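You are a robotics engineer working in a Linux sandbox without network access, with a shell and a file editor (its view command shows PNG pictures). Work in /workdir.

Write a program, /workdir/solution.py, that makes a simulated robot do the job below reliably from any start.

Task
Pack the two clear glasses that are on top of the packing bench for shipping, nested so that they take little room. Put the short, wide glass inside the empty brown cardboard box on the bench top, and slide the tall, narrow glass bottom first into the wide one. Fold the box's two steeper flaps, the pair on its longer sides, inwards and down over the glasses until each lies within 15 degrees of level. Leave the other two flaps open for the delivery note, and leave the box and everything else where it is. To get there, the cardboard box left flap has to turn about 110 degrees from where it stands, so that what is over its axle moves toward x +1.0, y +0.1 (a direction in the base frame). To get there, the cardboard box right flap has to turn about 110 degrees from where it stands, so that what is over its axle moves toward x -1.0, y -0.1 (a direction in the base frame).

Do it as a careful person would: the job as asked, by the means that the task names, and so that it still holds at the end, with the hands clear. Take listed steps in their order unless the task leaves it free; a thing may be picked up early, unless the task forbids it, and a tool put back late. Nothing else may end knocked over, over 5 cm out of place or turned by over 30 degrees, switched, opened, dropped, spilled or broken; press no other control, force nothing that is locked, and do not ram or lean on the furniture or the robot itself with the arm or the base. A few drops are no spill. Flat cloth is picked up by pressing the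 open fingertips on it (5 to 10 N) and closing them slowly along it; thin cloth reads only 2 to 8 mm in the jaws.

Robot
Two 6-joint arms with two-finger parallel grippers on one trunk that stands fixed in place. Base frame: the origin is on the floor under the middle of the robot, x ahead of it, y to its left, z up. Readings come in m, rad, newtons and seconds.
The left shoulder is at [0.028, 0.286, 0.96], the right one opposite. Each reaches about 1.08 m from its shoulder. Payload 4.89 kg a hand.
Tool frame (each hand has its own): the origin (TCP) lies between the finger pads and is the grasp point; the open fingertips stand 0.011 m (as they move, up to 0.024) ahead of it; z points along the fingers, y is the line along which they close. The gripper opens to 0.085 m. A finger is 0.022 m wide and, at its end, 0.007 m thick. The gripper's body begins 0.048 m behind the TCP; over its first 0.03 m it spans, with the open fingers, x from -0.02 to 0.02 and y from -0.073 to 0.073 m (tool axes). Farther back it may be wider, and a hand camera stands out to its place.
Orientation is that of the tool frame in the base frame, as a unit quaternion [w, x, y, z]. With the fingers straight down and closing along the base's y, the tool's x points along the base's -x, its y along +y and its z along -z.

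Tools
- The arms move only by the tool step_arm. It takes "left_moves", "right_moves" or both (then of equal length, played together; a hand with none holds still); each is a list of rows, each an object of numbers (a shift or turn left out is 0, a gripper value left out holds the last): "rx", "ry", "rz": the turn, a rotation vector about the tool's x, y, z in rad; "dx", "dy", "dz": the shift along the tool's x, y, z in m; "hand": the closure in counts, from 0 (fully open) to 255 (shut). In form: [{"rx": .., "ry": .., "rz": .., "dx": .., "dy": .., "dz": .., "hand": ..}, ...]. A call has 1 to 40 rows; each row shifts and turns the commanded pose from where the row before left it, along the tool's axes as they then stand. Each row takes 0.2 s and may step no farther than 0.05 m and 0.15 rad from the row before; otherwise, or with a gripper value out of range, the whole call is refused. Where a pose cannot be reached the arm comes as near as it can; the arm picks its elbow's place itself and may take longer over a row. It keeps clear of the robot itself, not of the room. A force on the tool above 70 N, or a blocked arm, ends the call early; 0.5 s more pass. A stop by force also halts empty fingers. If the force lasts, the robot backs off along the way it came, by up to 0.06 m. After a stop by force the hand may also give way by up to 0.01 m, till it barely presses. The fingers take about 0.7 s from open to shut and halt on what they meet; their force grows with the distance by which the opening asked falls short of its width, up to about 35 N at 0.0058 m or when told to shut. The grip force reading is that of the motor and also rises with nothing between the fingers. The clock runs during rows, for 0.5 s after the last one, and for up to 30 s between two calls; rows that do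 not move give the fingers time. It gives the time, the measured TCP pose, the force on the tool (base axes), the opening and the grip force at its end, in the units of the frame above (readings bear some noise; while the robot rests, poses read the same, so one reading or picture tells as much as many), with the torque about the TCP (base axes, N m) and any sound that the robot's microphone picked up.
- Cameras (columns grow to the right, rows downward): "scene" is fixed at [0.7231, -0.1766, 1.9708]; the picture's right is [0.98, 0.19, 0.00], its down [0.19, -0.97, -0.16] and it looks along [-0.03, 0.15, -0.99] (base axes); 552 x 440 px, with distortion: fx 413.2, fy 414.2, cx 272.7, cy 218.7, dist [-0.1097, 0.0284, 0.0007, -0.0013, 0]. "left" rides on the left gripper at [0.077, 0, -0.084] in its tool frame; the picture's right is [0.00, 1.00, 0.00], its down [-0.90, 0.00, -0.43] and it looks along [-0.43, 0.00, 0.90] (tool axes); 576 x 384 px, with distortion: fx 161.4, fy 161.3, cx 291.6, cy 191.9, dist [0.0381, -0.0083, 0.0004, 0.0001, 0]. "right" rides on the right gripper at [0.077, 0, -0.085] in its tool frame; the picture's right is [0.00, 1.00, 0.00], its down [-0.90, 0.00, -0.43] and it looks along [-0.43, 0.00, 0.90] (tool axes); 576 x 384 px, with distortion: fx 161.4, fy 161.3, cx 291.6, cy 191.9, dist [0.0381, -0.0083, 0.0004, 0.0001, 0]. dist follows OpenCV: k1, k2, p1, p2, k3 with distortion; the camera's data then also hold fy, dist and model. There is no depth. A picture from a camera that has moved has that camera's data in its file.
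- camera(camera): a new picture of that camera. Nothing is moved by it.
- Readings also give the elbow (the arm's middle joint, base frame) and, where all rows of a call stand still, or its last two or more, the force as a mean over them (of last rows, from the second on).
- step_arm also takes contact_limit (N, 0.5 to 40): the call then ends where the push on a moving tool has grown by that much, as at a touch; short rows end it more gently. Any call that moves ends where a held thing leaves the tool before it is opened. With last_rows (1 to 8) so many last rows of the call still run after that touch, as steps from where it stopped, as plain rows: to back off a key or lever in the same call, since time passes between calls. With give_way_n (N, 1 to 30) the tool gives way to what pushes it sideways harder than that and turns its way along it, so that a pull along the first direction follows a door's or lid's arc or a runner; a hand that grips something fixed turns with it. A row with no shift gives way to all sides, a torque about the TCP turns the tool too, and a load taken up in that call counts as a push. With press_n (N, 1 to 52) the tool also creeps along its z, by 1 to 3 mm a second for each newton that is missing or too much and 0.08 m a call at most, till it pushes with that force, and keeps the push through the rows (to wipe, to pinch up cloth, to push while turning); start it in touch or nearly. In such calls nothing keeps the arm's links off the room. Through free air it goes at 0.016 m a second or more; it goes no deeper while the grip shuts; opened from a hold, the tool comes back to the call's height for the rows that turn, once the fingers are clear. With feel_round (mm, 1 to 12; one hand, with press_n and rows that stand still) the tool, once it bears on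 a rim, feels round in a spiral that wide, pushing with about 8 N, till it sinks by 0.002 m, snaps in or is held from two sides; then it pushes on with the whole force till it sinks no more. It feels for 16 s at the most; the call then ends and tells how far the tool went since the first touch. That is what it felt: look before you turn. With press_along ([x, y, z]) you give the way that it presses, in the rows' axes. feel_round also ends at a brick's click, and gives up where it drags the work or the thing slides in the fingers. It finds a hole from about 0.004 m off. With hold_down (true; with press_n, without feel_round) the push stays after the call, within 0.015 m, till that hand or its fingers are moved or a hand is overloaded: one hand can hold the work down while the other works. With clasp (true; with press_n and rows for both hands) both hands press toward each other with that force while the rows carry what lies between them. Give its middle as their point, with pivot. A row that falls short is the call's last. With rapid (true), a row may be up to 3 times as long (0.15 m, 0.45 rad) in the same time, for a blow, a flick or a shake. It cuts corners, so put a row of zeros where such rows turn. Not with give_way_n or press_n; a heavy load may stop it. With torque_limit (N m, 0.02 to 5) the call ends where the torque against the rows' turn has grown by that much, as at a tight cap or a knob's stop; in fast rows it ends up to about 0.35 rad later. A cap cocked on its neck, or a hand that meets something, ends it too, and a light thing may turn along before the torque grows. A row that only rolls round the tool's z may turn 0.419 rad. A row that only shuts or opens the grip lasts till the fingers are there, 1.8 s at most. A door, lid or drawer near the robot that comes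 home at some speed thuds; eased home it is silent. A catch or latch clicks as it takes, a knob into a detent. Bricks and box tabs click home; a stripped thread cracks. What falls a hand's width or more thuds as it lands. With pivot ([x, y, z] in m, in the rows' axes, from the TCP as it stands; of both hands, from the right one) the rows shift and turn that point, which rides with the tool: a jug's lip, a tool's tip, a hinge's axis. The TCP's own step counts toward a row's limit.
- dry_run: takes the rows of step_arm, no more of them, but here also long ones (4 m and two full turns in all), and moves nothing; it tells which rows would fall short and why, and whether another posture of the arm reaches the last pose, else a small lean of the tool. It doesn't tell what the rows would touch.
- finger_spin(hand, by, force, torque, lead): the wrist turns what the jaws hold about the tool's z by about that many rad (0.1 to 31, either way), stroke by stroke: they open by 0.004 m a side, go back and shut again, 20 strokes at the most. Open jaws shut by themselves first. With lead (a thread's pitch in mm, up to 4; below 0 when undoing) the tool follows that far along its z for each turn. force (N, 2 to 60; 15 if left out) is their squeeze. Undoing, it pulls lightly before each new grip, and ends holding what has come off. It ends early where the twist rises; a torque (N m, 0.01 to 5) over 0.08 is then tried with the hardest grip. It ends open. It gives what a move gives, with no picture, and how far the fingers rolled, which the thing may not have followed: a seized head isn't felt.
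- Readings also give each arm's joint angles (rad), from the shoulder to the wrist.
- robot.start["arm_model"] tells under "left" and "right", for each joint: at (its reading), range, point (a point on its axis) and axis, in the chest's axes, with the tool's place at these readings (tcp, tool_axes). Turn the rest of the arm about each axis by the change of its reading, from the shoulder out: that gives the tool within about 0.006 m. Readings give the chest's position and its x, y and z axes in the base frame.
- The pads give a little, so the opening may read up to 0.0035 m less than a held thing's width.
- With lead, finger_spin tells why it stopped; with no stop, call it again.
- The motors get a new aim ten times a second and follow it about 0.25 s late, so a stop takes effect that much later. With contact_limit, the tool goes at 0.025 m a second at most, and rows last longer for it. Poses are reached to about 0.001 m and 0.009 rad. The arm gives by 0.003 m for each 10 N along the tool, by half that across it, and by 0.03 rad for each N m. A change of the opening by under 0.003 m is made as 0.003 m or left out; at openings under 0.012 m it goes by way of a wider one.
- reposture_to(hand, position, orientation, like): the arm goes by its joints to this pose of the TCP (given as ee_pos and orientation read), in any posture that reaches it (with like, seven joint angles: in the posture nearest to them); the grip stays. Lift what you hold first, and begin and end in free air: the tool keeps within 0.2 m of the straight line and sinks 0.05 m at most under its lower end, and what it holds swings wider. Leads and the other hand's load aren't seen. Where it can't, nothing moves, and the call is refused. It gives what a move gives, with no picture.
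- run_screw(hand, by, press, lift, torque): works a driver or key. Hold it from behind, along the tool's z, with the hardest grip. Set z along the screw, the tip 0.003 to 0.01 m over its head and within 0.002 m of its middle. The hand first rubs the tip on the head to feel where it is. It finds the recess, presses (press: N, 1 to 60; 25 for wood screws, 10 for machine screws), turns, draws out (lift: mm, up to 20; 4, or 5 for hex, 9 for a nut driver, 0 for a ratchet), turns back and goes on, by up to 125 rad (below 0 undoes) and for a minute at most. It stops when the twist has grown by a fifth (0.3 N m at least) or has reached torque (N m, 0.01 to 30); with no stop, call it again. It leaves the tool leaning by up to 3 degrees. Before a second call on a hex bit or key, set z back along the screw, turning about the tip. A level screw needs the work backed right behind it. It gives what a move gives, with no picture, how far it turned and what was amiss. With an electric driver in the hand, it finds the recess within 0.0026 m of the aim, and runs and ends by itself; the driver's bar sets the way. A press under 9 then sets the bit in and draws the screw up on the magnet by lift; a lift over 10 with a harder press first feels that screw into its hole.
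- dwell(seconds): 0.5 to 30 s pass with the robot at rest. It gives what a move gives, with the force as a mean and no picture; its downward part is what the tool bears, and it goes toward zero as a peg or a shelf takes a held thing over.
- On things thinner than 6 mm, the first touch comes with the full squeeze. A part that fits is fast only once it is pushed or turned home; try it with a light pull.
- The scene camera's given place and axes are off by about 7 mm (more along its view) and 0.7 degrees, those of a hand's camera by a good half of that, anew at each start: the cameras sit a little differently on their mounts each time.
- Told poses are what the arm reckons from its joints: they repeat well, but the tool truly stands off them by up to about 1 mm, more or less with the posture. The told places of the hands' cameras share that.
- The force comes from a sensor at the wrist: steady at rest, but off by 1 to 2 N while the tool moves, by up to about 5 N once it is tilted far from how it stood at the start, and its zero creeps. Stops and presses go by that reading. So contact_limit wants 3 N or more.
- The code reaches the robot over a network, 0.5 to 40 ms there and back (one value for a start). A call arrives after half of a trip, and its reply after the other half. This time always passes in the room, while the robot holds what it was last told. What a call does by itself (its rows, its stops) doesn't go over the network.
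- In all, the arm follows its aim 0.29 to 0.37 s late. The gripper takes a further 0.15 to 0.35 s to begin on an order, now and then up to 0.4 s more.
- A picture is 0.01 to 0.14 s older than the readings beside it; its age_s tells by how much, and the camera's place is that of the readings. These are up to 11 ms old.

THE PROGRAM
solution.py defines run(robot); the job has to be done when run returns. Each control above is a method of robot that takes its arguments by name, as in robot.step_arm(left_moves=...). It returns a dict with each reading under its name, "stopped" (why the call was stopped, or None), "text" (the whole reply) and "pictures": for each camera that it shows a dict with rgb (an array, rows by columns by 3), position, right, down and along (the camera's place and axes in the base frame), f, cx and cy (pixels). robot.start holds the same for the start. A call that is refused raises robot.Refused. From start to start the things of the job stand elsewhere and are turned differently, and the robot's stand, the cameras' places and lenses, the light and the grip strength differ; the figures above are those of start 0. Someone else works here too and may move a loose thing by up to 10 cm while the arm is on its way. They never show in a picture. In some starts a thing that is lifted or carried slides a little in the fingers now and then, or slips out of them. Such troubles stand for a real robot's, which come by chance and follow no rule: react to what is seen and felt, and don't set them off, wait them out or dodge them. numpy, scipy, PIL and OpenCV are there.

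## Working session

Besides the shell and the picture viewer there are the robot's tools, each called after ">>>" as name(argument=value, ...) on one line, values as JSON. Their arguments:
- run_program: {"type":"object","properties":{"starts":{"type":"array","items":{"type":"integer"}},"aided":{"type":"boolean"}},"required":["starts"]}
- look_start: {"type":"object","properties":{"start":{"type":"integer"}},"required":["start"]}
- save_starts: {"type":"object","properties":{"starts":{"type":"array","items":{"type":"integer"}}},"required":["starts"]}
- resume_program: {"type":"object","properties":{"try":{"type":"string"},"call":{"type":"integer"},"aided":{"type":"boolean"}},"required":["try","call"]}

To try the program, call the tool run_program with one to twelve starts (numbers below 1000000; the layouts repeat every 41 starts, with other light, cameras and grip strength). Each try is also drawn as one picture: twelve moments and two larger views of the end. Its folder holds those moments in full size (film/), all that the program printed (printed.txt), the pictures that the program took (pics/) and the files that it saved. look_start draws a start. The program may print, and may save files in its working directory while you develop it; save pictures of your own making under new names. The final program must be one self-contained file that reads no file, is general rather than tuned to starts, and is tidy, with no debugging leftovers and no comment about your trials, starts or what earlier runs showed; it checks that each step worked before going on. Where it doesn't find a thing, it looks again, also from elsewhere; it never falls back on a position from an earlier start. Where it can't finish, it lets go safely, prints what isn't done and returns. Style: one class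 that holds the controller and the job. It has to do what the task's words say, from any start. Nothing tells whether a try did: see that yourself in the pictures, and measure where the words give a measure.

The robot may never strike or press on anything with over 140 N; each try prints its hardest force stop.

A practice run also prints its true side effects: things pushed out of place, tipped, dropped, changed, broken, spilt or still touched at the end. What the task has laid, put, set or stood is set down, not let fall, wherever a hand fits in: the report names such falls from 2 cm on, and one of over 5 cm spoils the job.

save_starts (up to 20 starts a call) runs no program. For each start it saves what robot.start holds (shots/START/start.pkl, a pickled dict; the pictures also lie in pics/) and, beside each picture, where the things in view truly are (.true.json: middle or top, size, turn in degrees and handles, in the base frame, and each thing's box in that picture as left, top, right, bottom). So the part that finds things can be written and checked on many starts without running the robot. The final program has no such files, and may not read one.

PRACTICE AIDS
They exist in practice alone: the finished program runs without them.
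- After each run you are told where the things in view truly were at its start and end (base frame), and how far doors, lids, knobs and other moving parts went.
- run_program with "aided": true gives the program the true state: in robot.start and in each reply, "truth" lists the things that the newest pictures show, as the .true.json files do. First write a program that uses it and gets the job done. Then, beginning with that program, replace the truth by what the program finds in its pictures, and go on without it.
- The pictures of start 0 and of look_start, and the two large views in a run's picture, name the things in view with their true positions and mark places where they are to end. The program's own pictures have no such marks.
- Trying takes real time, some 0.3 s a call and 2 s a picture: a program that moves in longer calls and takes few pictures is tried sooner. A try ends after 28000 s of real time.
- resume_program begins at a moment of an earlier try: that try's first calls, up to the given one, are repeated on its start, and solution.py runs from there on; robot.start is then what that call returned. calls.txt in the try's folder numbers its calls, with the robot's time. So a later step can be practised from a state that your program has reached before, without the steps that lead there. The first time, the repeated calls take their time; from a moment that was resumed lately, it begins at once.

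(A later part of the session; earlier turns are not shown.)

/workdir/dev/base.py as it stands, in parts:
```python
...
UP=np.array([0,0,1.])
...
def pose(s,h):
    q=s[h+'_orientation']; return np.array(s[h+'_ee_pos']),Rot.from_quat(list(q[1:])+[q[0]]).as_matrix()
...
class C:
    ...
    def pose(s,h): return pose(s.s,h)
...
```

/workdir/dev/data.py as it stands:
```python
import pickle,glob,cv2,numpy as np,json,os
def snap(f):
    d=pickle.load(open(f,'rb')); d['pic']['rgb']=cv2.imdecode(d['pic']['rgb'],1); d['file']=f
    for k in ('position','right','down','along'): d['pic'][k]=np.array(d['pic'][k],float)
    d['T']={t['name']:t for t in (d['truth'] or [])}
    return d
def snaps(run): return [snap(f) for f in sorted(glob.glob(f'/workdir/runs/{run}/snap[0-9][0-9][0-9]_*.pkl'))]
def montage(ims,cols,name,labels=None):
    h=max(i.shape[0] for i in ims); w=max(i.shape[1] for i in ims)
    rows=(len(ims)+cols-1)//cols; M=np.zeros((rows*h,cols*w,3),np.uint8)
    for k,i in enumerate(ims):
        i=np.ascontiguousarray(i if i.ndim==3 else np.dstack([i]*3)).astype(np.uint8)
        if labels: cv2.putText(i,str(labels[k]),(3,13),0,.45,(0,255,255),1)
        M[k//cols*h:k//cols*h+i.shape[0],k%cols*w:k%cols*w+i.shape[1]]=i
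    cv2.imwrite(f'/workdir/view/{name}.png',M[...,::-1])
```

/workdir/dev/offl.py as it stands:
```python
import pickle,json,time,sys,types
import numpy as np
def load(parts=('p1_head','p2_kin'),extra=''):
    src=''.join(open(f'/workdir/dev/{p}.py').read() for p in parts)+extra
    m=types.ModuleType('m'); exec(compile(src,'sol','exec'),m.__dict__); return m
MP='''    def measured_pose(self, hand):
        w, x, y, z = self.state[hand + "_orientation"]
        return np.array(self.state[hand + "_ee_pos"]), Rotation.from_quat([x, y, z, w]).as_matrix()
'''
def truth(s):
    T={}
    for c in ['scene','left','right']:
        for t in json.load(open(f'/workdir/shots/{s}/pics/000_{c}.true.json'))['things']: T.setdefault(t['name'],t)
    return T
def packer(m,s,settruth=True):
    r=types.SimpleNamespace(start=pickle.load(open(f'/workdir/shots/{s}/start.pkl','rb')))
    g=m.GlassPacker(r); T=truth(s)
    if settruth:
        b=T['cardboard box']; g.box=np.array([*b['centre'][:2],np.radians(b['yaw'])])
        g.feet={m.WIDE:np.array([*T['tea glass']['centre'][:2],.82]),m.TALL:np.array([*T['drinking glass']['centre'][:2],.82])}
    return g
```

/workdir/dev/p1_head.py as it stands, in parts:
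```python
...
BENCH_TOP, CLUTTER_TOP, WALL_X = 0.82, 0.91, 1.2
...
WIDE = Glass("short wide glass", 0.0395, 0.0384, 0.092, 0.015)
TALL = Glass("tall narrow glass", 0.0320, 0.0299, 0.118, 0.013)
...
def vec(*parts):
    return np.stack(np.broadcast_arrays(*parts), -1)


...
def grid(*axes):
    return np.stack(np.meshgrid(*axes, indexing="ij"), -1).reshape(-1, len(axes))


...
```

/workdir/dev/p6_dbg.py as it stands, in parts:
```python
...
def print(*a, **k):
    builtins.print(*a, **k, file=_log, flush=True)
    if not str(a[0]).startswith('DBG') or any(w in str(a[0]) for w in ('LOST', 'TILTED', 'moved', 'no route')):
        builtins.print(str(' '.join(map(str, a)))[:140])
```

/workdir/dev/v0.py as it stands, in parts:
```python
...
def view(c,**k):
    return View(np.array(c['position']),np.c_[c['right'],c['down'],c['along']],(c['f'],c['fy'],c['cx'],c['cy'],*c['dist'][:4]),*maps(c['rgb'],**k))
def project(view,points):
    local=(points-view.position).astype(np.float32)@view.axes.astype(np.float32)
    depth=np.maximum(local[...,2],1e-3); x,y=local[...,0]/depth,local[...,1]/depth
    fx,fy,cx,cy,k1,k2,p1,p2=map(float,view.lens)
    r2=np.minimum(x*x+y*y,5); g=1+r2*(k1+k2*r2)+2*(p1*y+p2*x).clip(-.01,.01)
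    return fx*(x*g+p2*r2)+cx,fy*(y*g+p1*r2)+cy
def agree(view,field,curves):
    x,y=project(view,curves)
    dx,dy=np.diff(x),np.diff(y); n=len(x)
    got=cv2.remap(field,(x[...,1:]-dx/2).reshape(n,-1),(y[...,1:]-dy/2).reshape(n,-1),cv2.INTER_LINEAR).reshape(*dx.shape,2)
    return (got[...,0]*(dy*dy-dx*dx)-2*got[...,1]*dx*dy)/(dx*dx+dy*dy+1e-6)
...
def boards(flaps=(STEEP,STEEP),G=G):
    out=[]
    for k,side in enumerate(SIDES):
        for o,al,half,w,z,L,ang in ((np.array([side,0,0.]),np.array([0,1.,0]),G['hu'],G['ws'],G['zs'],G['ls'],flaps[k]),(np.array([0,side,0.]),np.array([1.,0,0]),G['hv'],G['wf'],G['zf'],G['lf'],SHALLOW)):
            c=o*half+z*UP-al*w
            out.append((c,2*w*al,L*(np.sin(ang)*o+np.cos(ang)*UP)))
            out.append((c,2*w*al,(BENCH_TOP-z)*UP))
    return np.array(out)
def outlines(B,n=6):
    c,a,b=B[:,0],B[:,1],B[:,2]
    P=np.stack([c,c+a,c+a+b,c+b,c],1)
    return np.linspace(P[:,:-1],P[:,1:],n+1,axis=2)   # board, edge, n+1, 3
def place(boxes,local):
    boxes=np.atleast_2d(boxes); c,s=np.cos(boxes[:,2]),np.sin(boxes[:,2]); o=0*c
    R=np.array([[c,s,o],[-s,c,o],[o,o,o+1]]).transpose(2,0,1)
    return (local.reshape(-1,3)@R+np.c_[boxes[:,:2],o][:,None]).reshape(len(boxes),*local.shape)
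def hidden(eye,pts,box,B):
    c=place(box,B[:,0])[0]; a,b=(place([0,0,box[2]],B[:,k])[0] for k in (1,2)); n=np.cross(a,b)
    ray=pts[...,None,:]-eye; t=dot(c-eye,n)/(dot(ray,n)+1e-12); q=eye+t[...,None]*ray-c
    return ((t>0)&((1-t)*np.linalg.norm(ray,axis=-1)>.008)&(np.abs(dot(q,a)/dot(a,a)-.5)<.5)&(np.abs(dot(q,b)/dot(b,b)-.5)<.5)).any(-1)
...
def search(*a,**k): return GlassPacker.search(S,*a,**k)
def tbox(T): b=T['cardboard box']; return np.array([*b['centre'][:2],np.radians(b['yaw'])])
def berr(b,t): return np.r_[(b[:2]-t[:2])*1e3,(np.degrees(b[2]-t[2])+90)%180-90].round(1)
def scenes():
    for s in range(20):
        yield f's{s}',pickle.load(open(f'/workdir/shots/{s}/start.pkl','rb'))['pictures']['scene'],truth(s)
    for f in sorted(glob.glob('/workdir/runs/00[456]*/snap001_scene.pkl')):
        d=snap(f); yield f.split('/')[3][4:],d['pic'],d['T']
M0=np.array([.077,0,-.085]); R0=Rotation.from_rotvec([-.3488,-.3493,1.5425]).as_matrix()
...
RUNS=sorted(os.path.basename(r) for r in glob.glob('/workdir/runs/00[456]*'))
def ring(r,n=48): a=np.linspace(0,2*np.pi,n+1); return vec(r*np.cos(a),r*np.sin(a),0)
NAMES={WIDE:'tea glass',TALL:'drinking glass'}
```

View /workdir/view/m.png

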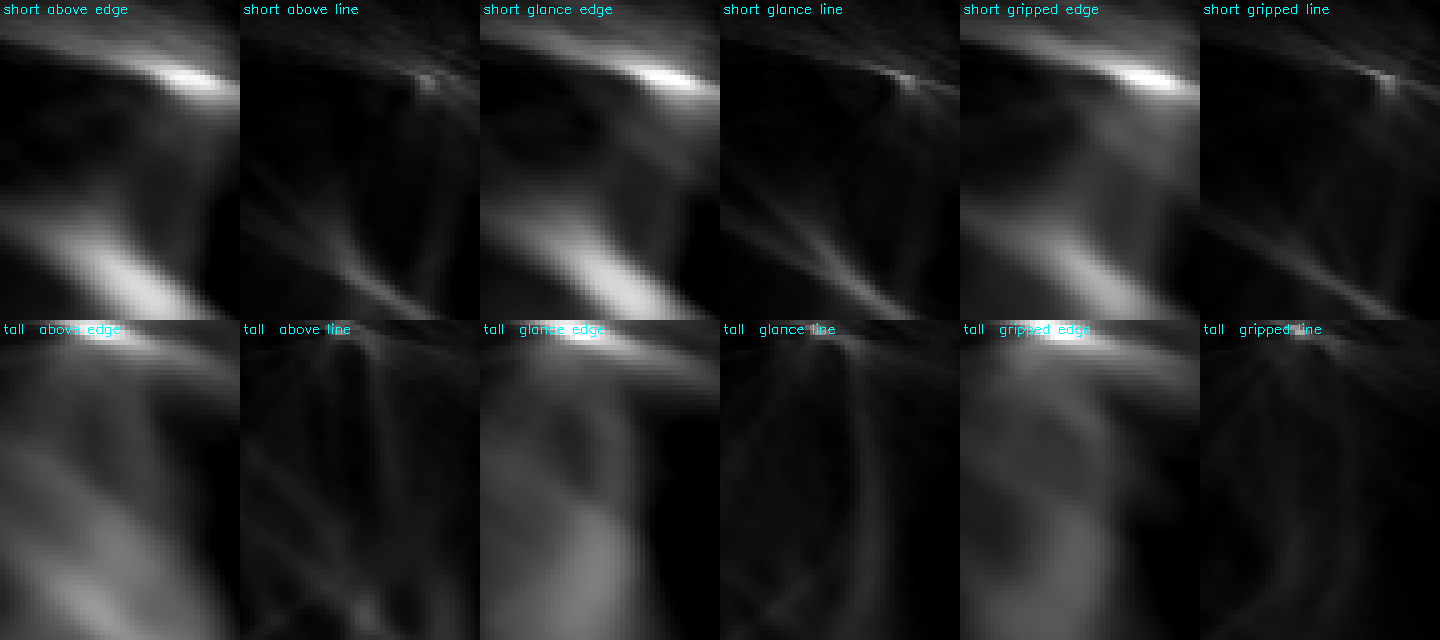

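```bash
cd /workdir/dev; cat > v6.py <<'EOF'
from v0 import *
from base import pose
np.set_printoptions(precision=1,suppress=True,linewidth=170)
cal={**pickle.load(open('cal0.pkl','rb')),**pickle.load(open('cal1.pkl','rb'))}
LOW={WIDE:(.007,.034),TALL:(.014,.031)}
def rings(g,X,h,r):
    t=X[:,2,None]; a=np.linspace(0,2*np.pi,65); c=r*np.cos(a); z=h-g.height
    return vec(X[:,0,None]+c*np.cos(t)+z*np.sin(t),r*np.sin(a),X[:,1,None]+c*np.sin(t)-z*np.cos(t))
res={}
for r in RUNS[int(sys.argv[1])::2]:
    for s in snaps(r):
        h=s['name']
        if h=='scene' or s['held'] is None: continue
        g=WIDE if 'wide' in s['held'][0] else TALL; T=s['T'].get(NAMES[g])
        if T is None: continue
        p,R=pose(s['state'],h); tilt,foot=s['held'][1:]; up=np.array([np.sin(tilt),0,-np.cos(tilt)])
        v=view(s['pic'])._replace(position=M0+cal[r,h],axes=R0); top=foot+up*g.height
        x0=np.array([top[0],top[2],tilt]); tc=(np.array(T['centre'])-p)@R
        for name,(we,wl,wb) in dict(rim=(1,1,0),rime=(1,0,0),both=(1,1,.5),both1=(1,1,1),bothe=(1,.3,.7)).items():
            def cost(X):
                top=rings(g,X,g.height,g.rim)
                return -(we*agree(v,v.edges,top).mean(1)+wl*agree(v,v.lines,top).mean(1)+wb*agree(v,v.edges,rings(g,X,*LOW[g])).mean(1))/(we+wl+wb)+0.2*(X[:,2]-tilt)**2
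            x,c=search(cost,x0+grid(np.arange(-.012,.0121,.0015),np.arange(-.009,.03,.0015),np.radians(np.arange(-15,16,3))),np.array([.001,.001,.03]),rounds=10,count=150)
            ec=np.array([x[0],0,x[1]])-g.height/2*np.array([np.sin(x[2]),0,-np.cos(x[2])])
            slid=np.abs(tc-(foot+up*g.height/2)).max()>.003
            e=np.r_[(ec-tc)[[0,2]]*1e3,np.degrees(x[2]-tilt),-c*100]
            if not slid: res.setdefault((g.name,s['tag'],name),[]).append(e)
            elif name=='both1': print(r,g.name[:5],s['tag'],'true slide',(tc-(foot+up*g.height/2))*1e3,'tilt',T['tilt'],np.degrees(np.arccos(min(1,(R@up)[2]))).round(1),'err',e)
pickle.dump(res,open(f'h{sys.argv[1]}.pkl','wb'))
EOF
export OMP_NUM_THREADS=1; python3 v6.py 0 > a.txt & python3 v6.py 1 > b.txt; wait; cat a.txt b.txt; python3 -c "
import pickle,numpy as np
np.set_printoptions(precision=1,suppress=True)
A=[pickle.load(open(f'h{k}.pkl','rb')) for k in (0,1)]
for k in sorted(A[0]):
    L=np.array(A[0][k]+A[1][k]); print(k[0][:5],k[1:],len(L),L.mean(0),L.std(0),np.abs(L).max(0)[:3],L[:,3].min().round())
"
```

```text
005_start11 tall  above true slide [0.1 0.  4.8] tilt 1 0.1 err [ 6.  -4.8 -3.4 55.3]
005_start15 short above true slide [-3.2 -0.9  1.1] tilt 1 0.1 err [ 4.  -4.9 -0.1 61.3]
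005_start15 tall  glance true slide [-1.7  0.8 10. ] tilt 5 3.9 err [ 0.7 -0.1 -3.5 61.7]
005_start15 tall  above true slide [-4.8 -0.5 15.1] tilt 2 0.2 err [ 1.4 -5.1 -0.7 60.1]
005_start5 short glance true slide [3.5 0.4 5.5] tilt 6 2.5 err [-2.   1.3 -5.8 78.8]
005_start5 short above true slide [3.9 0.9 5.2] tilt 6 0.0 err [-2.3  1.4 -5.8 77.3]
005_start5 short glance true slide [4.4 1.5 3.8] tilt 13 15.8 err [-0.7 -0.9 -3.4 62.5]
005_start5 short above true slide [3.9 0.  7.2] tilt 2 0.1 err [-1.2 -0.6 -2.4 59.7]
006_start41 tall  above true slide [2.8 0.3 3.2] tilt 4 0.3 err [-0.8  0.2 -4.8 61.9]
006_start60 short glance true slide [ 4.7 -0.   2.1] tilt 6 0.1 err [-0.9 -0.4 -4.  64.8]
006_start60 short above true slide [ 4.7 -0.2  2. ] tilt 6 0.2 err [-1.7  0.6 -3.8 57.4]
short ('above', 'both') 34 [-0.8 -0.4  0.7 62.4] [1.7 1.9 1.4 6.1] [3.6 5.2 3.5] 52.0
short ('above', 'both1') 34 [-0.5 -0.4  0.5 62.2] [1.7 1.9 1.3 6. ] [3.4 5.4 3.5] 53.0
short ('above', 'bothe') 34 [-0.5 -0.3  0.2 65.7] [1.7 1.8 1.4 5.3] [3.1 4.8 3.9] 57.0
short ('above', 'rim') 34 [-1.3 -0.6  1.7 63.7] [3.  1.7 3.4 6.3] [10.3  5.4 10.4] 50.0
short ('above', 'rime') 34 [-0.5 -0.3  0.5 77.6] [4.  2.  5.1 4.4] [ 9.9  4.3 16.2] 70.0
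short ('glance', 'both') 35 [-1.5  0.1  1.2 65.5] [0.9 0.8 1.3 4.9] [3.4 1.5 3.6] 51.0
short ('glance', 'both1') 35 [-1.1 -0.1  0.9 64.4] [1.3 1.  1.4 4.9] [3.5 3.7 3.5] 51.0
short ('glance', 'bothe') 35 [-0.7  0.1  0.3 67.1] [1.7 1.5 1.6 4.9] [2.9 3.6 3.9] 53.0
short ('glance', 'rim') 35 [-2.5 -0.1  2.8 67.9] [1.7 1.3 3.1 5.5] [ 8.   5.3 15. ] 52.0
short ('glance', 'rime') 35 [-0.9  0.4  0.2 79.2] [3.6 1.8 3.9 4.2] [ 8.2  5.3 11.1] 67.0
short ('gripped', 'both') 39 [-1.3  0.2  1.7 64.3] [1.  0.8 1.1 5.8] [3.9 1.9 3.6] 51.0
short ('gripped', 'both1') 39 [-1.2  0.1  1.5 61.9] [1.1 0.8 1.  5.7] [3.5 1.9 3.2] 46.0
short ('gripped', 'bothe') 39 [-0.9  0.1  1.2 64.1] [1.3 1.2 1.  5.3] [2.8 2.6 2.9] 49.0
short ('gripped', 'rim') 39 [-2.1  0.2  2.6 68.6] [1.6 1.3 2.7 6.5] [6.2 6.9 9.6] 54.0
short ('gripped', 'rime') 39 [ 0.5 -0.1 -0.  80.3] [3.4 2.6 5.  4.4] [ 7.9  8.  12.1] 70.0
tall  ('above', 'both') 27 [ 0.2  0.2 -0.9 59.2] [2.4 1.2 1.8 5.1] [6.7 5.  3.8] 49.0
tall  ('above', 'both1') 27 [ 1.8 -0.4 -1.9 57. ] [3.4 1.9 2.  6.2] [11.2  6.6  5.9] 47.0
tall  ('above', 'bothe') 27 [ 2.8 -0.8 -2.5 60.2] [4.  2.5 2.1 6.6] [11.1  7.4  5.8] 49.0
tall  ('above', 'rim') 27 [-0.9  0.3 -0.  63.6] [2.8 0.7 2.3 4.8] [11.5  2.  10.3] 54.0
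tall  ('above', 'rime') 27 [-1.7 -0.   0.9 76.7] [5.  2.5 4.2 5.1] [14.4  4.3 15. ] 68.0
tall  ('glance', 'both') 29 [-1.2  0.1  0.2 64.1] [1.1 0.6 1.  6.1] [3.9 1.8 3.4] 47.0
tall  ('glance', 'both1') 29 [-1.1  0.1  0.1 59.3] [1.3 0.7 1.  5.9] [4.2 1.9 3.4] 42.0
tall  ('glance', 'bothe') 29 [-2.2  0.3  1.  60.6] [2.8 0.8 2.6 5.9] [9.7 2.2 7.9] 43.0
tall  ('glance', 'rim') 29 [-1.5  0.1  0.4 71.8] [1.5 0.7 1.7 7. ] [4.  1.6 4.7] 54.0
tall  ('glance', 'rime') 29 [-4.4  1.3  2.3 80.5] [3.3 1.6 3.3 6.9] [13.9  4.6 10.2] 63.0
tall  ('gripped', 'both') 31 [-1.2  0.2  0.5 65.1] [1.4 0.7 1.1 5.3] [4.2 1.4 3.3] 53.0
tall  ('gripped', 'both1') 31 [-1.2  0.2  0.5 58.7] [1.7 0.7 1.5 5.4] [4.9 1.9 4. ] 47.0
tall  ('gripped', 'bothe') 31 [-3.4  0.3  2.2 59.7] [4.2 0.8 3.9 5.4] [15.1  2.2 13.4] 46.0
tall  ('gripped', 'rim') 31 [-1.4  0.2  0.6 75.1] [1.3 0.6 1.1 5.8] [4.1 1.5 2.5] 62.0
tall  ('gripped', 'rime') 31 [-2.5  2.1 -0.2 83. ] [2.3 1.3 2.4 5.6] [8.9 4.6 6.6] 70.0
```

```bash
cd /workdir/dev; cat > v7.py <<'EOF'
from v0 import *
from base import pose
np.set_printoptions(precision=1,suppress=True,linewidth=170)
cal={**pickle.load(open('cal0.pkl','rb')),**pickle.load(open('cal1.pkl','rb'))}
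C=grid(np.arange(.58,1.15,.004),np.arange(-.6,.6,.004),[BENCH_TOP]).astype(np.float32)
B=boards()
def peaks(g,V,tb,n=6):
    Rg=(ring(g.rim,24)+g.height*UP).astype(np.float32)
    sc=0
    for v in V:
        F=cv2.GaussianBlur(v.lines,(0,0),.7)
        sc=sc+np.concatenate([agree(v,F,k[:,None]+Rg).mean(1) for k in np.array_split(C,4)])
    out=[]; Rg=ring(g.rim,48)+g.height*UP
    for k in range(n):
        j=sc.argmax(); sc=np.where(np.hypot(*(C[:,:2]-C[j,:2]).T)>.025,sc,-9)
        x,c=search(lambda X:-sum(agree(v,v.lines,X[:,None]+Rg).mean(1) for v in V)/len(V),C[j:j+1].astype(float),np.array([.002,.002,0]),rounds=6,count=50)
        out.append((-c,x))
    return sorted(out,key=lambda o:-o[0])
for r in RUNS[int(sys.argv[1])::2]:
    SS=snaps(r); T={}
    for s in SS[:3][::-1]: T.update(s['T'])
    tb=tbox(T); V={}
    for s in SS[:3]:
        if not s['tag'].startswith('survey'): continue
        v=view(s['pic']); h=s['name']
        if h!='scene': p,R=pose(s['state'],h); v=v._replace(position=p+R@(M0+cal[r,h]),axes=R@R0)
        V[h[0]+s['tag'][-1]]=v
    line=f'{r[9:]:3s}'
    for g in (WIDE,TALL):
        t=np.array(T[NAMES[g]]['centre'][:2]); line+=' || '
        for key in (['sy'],['ry'],['r2'],['ry','r2']):
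            if key[-1] not in V: continue
            P=peaks(g,[V[k] for k in key],tb); tol=.03 if key==['sy'] else .008
            good=[p for p in P if np.linalg.norm(p[1][:2]-t)<tol]; bad=[p for p in P if np.linalg.norm(p[1][:2]-t)>=tol]
            line+=f" {good[0][0]*100 if good else 0:2.0f}/{bad[0][0]*100:2.0f}"+(f"({np.linalg.norm(good[0][1][:2]-t)*1e3:2.0f})" if good else '    ')
    print(line)
EOF
export OMP_NUM_THREADS=1; time (python3 v7.py 0 > a.txt & python3 v7.py 1 > b.txt; wait); cat a.txt b.txt
```

```text
3   ||  78/22( 3) 66/33( 3) ||  68/30( 5)  0/36    
1   ||  76/27(14)  0/83     ||  81/33(11)  0/32    
11  ||  82/26(17) 79/28( 4) ||  78/34(16) 51/30( 4)
13  ||  70/27( 6) 72/36( 1) ||  74/48( 8) 52/36( 4)
15  ||  77/24(21) 74/28( 2) ||  83/35(20) 63/36( 2)
5   ||  76/33(17) 52/28( 2) ||  77/31(15) 83/36( 2)
8   ||  55/28( 3) 75/36( 3) ||  57/37( 5)  0/34    
16  ||  71/24( 4) 80/27( 3) 82/42( 3) 71/27( 3) ||  71/30( 5)  0/32     87/31( 2) 48/23( 2)
18  ||  78/30(19) 72/26( 1) 71/40( 1) 68/20( 1) ||  83/42(19) 71/31( 1) 71/36( 0) 70/26( 0)
41  ||  55/27( 9) 38/26( 0) 77/40( 1) 57/24( 1) ||  85/33( 7) 82/33( 1) 87/35( 1) 81/20( 1)
45  ||  82/31( 3) 81/28( 4) 81/39( 5) 63/24( 5) ||  81/38( 2) 85/32( 2) 79/33( 2) 77/23( 2)
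50  ||  79/23(10)  0/26     79/42( 3) 46/21( 3) ||  81/32( 9) 79/30( 3) 83/33( 3) 56/18( 3)
56  ||  62/31(20) 77/29( 3) 82/37( 6) 60/22( 5) ||  76/29(20) 70/31( 1) 82/32( 4) 63/21( 3)
4   ||  74/29(11) 76/31( 4) ||  66/33(12) 78/31( 3)
10  ||  73/30(12)  0/28     ||  78/32(11) 82/25( 2)
12  ||  81/24( 8) 81/24( 6) ||  72/33(11) 57/28( 5)
14  ||  77/30( 8) 76/30( 2) ||  80/32( 9) 56/32( 2)
2   ||  80/30( 4) 76/29( 2) ||  83/29( 3) 47/37( 2)
6   ||  64/35( 5) 40/27( 1) ||  73/33( 6) 71/35( 2)
9   ||  76/25(12) 36/28( 4) ||  78/34(13) 70/31( 3)
17  ||  65/26(10) 68/27( 5) 59/37( 4) 44/17( 4) ||  73/28( 8) 62/34( 4) 63/34( 3) 46/17( 3)
19  ||  62/24(14) 79/30( 3) 79/45( 4) 61/26( 3) ||  75/46(14) 79/32( 1) 85/32( 3) 58/18( 2)
44  ||  78/27(12) 63/30( 1) 82/41( 2) 67/24( 2) ||  81/28(14)  0/38      0/32      0/23    
48  ||  75/25(11) 33/25( 4) 80/39( 2) 49/23( 1) ||  76/30(10) 83/30( 4) 84/33( 2) 59/21( 2)
52  ||  79/32(11) 78/28( 6) 75/41( 4) 65/23( 5) ||  79/32( 9) 55/31( 4) 75/31( 3) 58/24( 3)
60  ||  84/31(17) 73/30( 2) 74/31( 1) 67/17( 1) ||  87/35(19) 73/33( 1) 83/28( 1) 71/19( 0)
real	0m8.040s
user	0m15.574s
sys	0m0.196s
```

```bash
cd /workdir/dev; cat > v8.py <<'EOF'
from v0 import *
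from base import pose
np.set_printoptions(precision=1,suppress=True,linewidth=170)
cal={**pickle.load(open('cal0.pkl','rb')),**pickle.load(open('cal1.pkl','rb'))}
B=boards(); O=outlines(B,8); keep=np.ones((8,4),bool); keep[1::2,0]=False; keep[3::4,1::2]=False
O=O[keep]; rng=np.random.default_rng(0); res={}
for r in RUNS[int(sys.argv[1])::2]:
    for s in snaps(r):
        h=s['name']; T=s['T']
        if h=='scene' or 'cardboard box' not in T: continue
        fl=[T.get(f'cardboard box {n} flap',{'now':25})['now'] for n in ('left','right')]
        if min(fl)<20 or s['state'][h+'_finger_gap']<.01: continue
        p,R=pose(s['state'],h); v=view(s['pic']); v=v._replace(position=p+R@(M0+cal[r,h]))
        tb=tbox(T); b0=tb+rng.normal(size=3)*[.004,.004,.015]
        mid=place(b0,(O[:,1:]+O[:,:-1])/2)[0]; x,y=project(v,mid)
        vis=~hidden(v.position,mid,b0,B)&(x>0)&(x<576)&(y>0)&(y<np.minimum(384,215+.75*np.maximum(np.abs(x-291)-75,0)))
        if vis.sum()<5: continue
        b,c=search(lambda X:-(agree(v,v.edges,place(X,O))*vis).sum((1,2))/vis.sum(),b0[None],np.array([.006,.006,.03]),rounds=12,count=100)
        tag=s['tag']+('H' if s['held'] else '')+('in' if np.hypot(*(p-[*tb[:2],0])[:2])<.12 else '')
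        res.setdefault(tag,[]).append(np.r_[berr(b,tb),-c*100,vis.sum()])
pickle.dump(res,open(f'h{sys.argv[1]}.pkl','wb'))
EOF
export OMP_NUM_THREADS=1; python3 v8.py 0 > a.txt & python3 v8.py 1 > b.txt; wait; cat a.txt b.txt; python3 -c "
import pickle,numpy as np
np.set_printoptions(precision=1,suppress=True)
A=[pickle.load(open(f'h{k}.pkl','rb')) for k in (0,1)]
for k in sorted(set(A[0])|set(A[1])):
    L=np.array(A[0].get(k,[])+A[1].get(k,[])); print(f'{k:12s}',len(L),L.mean(0),L.std(0)[:3],np.abs(L).max(0)[:3],L[:,3:].min(0).round())
"
```

```text
aboveH       11 [-2.  -0.8  1.  70.3 18.5] [4.8 3.2 1.1] [10.2  5.5  3.5] [50.  8.]
aboveHin     52 [ 0.8  0.1 -0.2 59.8 59.1] [2.2 1.9 0.8] [7.6 6.1 2.3] [48. 33.]
glance       66 [-1.3 -1.6 -0.1 64.2 41.8] [3.5 4.1 1.8] [ 8.7 14.7  4.8] [43.  7.]
glanceH      13 [-1.7 -0.5  0.8 66.8 51. ] [4.6 3.  1.3] [9.7 7.4 4.1] [57.  9.]
glanceHin    50 [  0.3   0.5  -0.1  60.2 123.3] [1.3 1.4 0.4] [4.  3.4 1.2] [48. 57.]
grippedH     53 [-1.6 -1.4 -0.  72.  13.8] [4.5 3.3 1.8] [10.5  7.7  5.2] [52.  5.]
hover        61 [-0.3 -1.5  0.  69.2 18.8] [4.5 3.6 2.1] [10.3  9.2  5.9] [50.  5.]
released     11 [-1.6 -1.2  0.5 68.7 18.5] [3.9 4.3 1.2] [7.2 9.3 2.4] [50.  8.]
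releasedin   52 [ 0.7  0.2 -0.1 58.1 50.4] [2.2 2.1 0.9] [7.8 6.1 2.5] [47. 33.]
survey       26 [  0.2   1.   -0.1  60.8 159.9] [2.2 2.2 0.5] [5.3 4.2 1.3] [ 52. 145.]
survey2      12 [-4.3 -3.4 -0.7 64.8 24.8] [2.9 4.3 1.6] [10.6  9.5  3.8] [52. 17.]
```

```bash
cd /workdir; tail -32 runs/006_start41/log.txt | cut -c1-130; cd dev; python3 -c "
from data import *
for s in snaps('006_start41')[-14:]:
  T=s['T']; print(s['name'],s['tag'],s['state']['t'],[ (T[k]['centre'][:2],T[k].get('yaw'),T[k].get('now')) for k in ('cardboard box','cardboard box left flap','cardboard box right flap') if k in T])
"
```

```text
DBG   held off [ 0.  -0.  -0.1] tilt 0 0.1
DBG   send left 5 t 164.2 [-0.2 -0.1 -0.1] [ 3.3 -1.8 -3.6] [-0.4, 0.4, -2.6] 0.0632  []
DBG  destination 0.0213 [-0.008  0.024 -0.155]
DBG  route left clear [35. 17. 17.]
DBG   send left 40 t 173.3 [-0.3 -0.3 -0.1] [1.5 2.6 2. ] [-0.3, 0.7, -2.1] 0.0624  []
DBG   send left 3 t 174.5 [-0.6 -0.3  0.9] [ 4.3 -1.8 -3.4] [0.2, 0.4, -2.3] 0.0624  []
DBG   held off [-1.3 -2.9 -1.9] tilt 18 19.0
DBG   held off [-0.3 -2.9 -1.9] tilt 18 19.0
DBG   send left 11 t 177.5 [ 0.2  0.6 -0.4] [ 3.5 -4.4  0.5] [0.3, 0.2, -2.2] 0.062  []
DBG   held off [ 1.9 -2.2 -2.9] tilt 4 0.1
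DBG   send left 17 t 181.6 [ 0.2 -0.1 -0.2] [ 2.7 -3.4  1.3] [-0.2, 0.3, -1.6] 0.062  []
DBG   send left 14 t 184.0 [ 0.5 -0.3 14.8] [ 1.4 -0.2  0.1] [0.1, 0.4, 0.0] 0.062 stopped in row 9 (left hand): the force on the 
DBG  touch at 0.002846400786903902
DBG   send left 5 t 187.1 [-0.1 -0.1  0.2] [ 1.1 -0.2  0.1] [0.2, 0.6, -0.4] 0.0852  []
DBG fold -1 left {'right': np.float64(0.035), 'left': np.float64(0.0344)}
DBG  route left clear [13.5 12.3 12.3]
DBG   send left 35 t 197.6 [-0.2 -0.1  0.3] [-2.  -4.6 -0.2] [1.1, 2.1, -4.4] 0.0  []
DBG   send left 18 t 202.0 [ 0.3 -0.1 -0. ] [ 1.3  2.8 -7. ] [1.2, 2.4, -6.6] 0.0  []
DBG   send left 24 t 207.4 [0.4 0.2 0.2] [-1.4  3.3  0.2] [0.4, 1.1, -1.9] 0.0  []
DBG   send left 6 t 209.3 [ 0.4 -0.7  0.1] [-1.1  2.6  0.2] [0.2, 1.1, -3.1] 0.0  []
DBG flaps {-1: np.float64(-87.7), 1: np.float64(25.1)}
DBG fold 1 left {'right': np.float64(0.0088), 'left': np.float64(0.0075)}
DBG  route left clear [51.1 -6.6 -6.6]
DBG   send left 40 t 219.2 [-0.4 -0.2 -0.2] [-2.3 -0.2 -3. ] [0.2, 0.8, -2.5] 0.0  []
DBG   send left 5 t 220.8 [-0.1 -0.3 -0.2] [-0.1 -1.  -3.7] [0.4, 1.2, -2.8] 0.0  []
DBG   send left 10 t 223.6 [-0.1 -0.   0.1] [-3.4  2.6 -1.7] [0.7, 1.7, -3.8] 0.0  []
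DBG   send left 24 t 229.0 [-0.7 -0.1  0.5] [-1.8  0.3 -1.7] [0.3, 0.9, -2.2] 0.0  ['heard: thud']
DBG   send left 6 t 230.8 [-0.2  0.3 -0. ] [-1.9 -1.6 -1.7] [0.7, 1.3, -2.6] 0.0  []
DBG flaps {-1: np.float64(-89.9), 1: np.float64(-87.8)}
DBG  route left clear [ 51.   43.1 115. ]
DBG   send left 20 t 236.1 [ 0.1 -0.5 -0.3] [-3.6  1.  -2.8] [0.6, 0.1, -0.2] 0.0  []
DONE
left gripped 162.4 [([0.879, 0.043], 4.0, None), ([0.751, 0.035], None, 25.0), ([1.007, 0.051], None, 25.0)]
left glance 174.5 [([0.879, 0.043], 4.0, None), ([0.751, 0.035], None, 25.0), ([1.007, 0.051], None, 25.0)]
scene glance 174.5 [([0.879, 0.043], 4.0, None), ([0.751, 0.035], None, 25.0), ([1.007, 0.051], None, 25.0)]
left above 177.5 [([0.879, 0.043], 4.0, None), ([0.751, 0.035], None, 25.0), ([1.007, 0.051], None, 25.0)]
left released 187.1 [([0.879, 0.043], 3.0, None), ([0.751, 0.035], None, 25.1), ([1.007, 0.051], None, 25.1)]
left glance 197.6 [([0.879, 0.043], 3.0, None), ([0.751, 0.035], None, 25.1), ([1.007, 0.051], None, 25.1)]
scene glance 197.6 [([0.879, 0.043], 3.0, None), ([0.751, 0.035], None, 25.1), ([1.007, 0.051], None, 25.1)]
left glance 209.3 [([0.879, 0.043], 3.0, None), ([0.838, 0.04], None, -87.7), ([1.007, 0.051], None, 25.1)]
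scene glance 209.3 [([0.879, 0.043], 3.0, None), ([0.838, 0.04], None, -87.7), ([1.007, 0.051], None, 25.1)]
left glance 220.8 [([0.879, 0.043], 3.0, None), ([0.838, 0.04], None, -87.7), ([1.007, 0.051], None, 25.1)]
scene glance 220.8 [([0.879, 0.043], 3.0, None), ([0.838, 0.04], None, -87.7), ([1.007, 0.051], None, 25.1)]
left glance 230.8 [([0.881, 0.04], 2.0, None), ([0.84, 0.039], None, -89.9), ([0.922, 0.042], None, -87.8)]
scene glance 230.8 [([0.881, 0.04], 2.0, None), ([0.84, 0.039], None, -89.9), ([0.922, 0.042], None, -87.8)]
scene end 236.1 [([0.881, 0.04], 2.0, None), ([0.84, 0.039], None, -89.9), ([0.922, 0.042], None, -87.8)]
```

```bash
cd /workdir/dev; cat > v9.py <<'EOF'
from v0 import *
B=boards(); ims=[]
xs,ys=np.arange(.55,1.02,.01),np.arange(-.55,.55,.01); P=grid(xs,ys,[BENCH_TOP]).reshape(len(xs),len(ys),3)
L=outlines(B,4)[::2].reshape(-1,5,3)
for n,c,T in list(scenes())[int(sys.argv[1]):][:12]:
    v=view(c); tb=tbox(T)
    b,_=search(lambda X:-agree(v,v.edges,place(X,L)).mean((1,2)),tb+grid(*[np.arange(-.03,.031,.004)]*2,[0]),np.array([.004,.004,.03]),rounds=8,count=100)
    v=v._replace(position=v.position+np.r_[(tb-b)[:2],0])
    x,y=project(v,P); col=cv2.remap(np.log(cv2.GaussianBlur(c['rgb'],(0,0),1).astype(np.float32)+12),x,y,cv2.INTER_LINEAR)
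    seen=~hidden(v.position,P,tb,B)&(col.min(-1)>2)
    near=np.min([np.linalg.norm(P[...,:2]-T[NAMES[g]]['centre'][:2],axis=-1) for g in NAMES],0)<.09
    d=col-np.median(col[seen&near],0); br=d.mean(-1); ch=np.linalg.norm(d-br[...,None],axis=-1)
    ok=seen&(ch<.09)&(br>-.7)&(br<.4)
    k=cv2.getStructuringElement(cv2.MORPH_ELLIPSE,(11,11)); er=cv2.erode(ok.astype(np.uint8),k,borderValue=0)>0
    im=c['rgb'].copy()
    for M,cl in ((ok,(0,0,255)),(er,(0,255,0))):
        for a,bb in zip(x[M],y[M]):
            if 0<=a<551 and 0<=bb<439: im[int(bb):int(bb)+2,int(a):int(a)+2]=cl
    ims.append(cv2.resize(im,None,fx=.75,fy=.75,interpolation=cv2.INTER_AREA))
montage(ims,4,'m')
EOF
python3 v9.py 32
```

```text
(no output)
```

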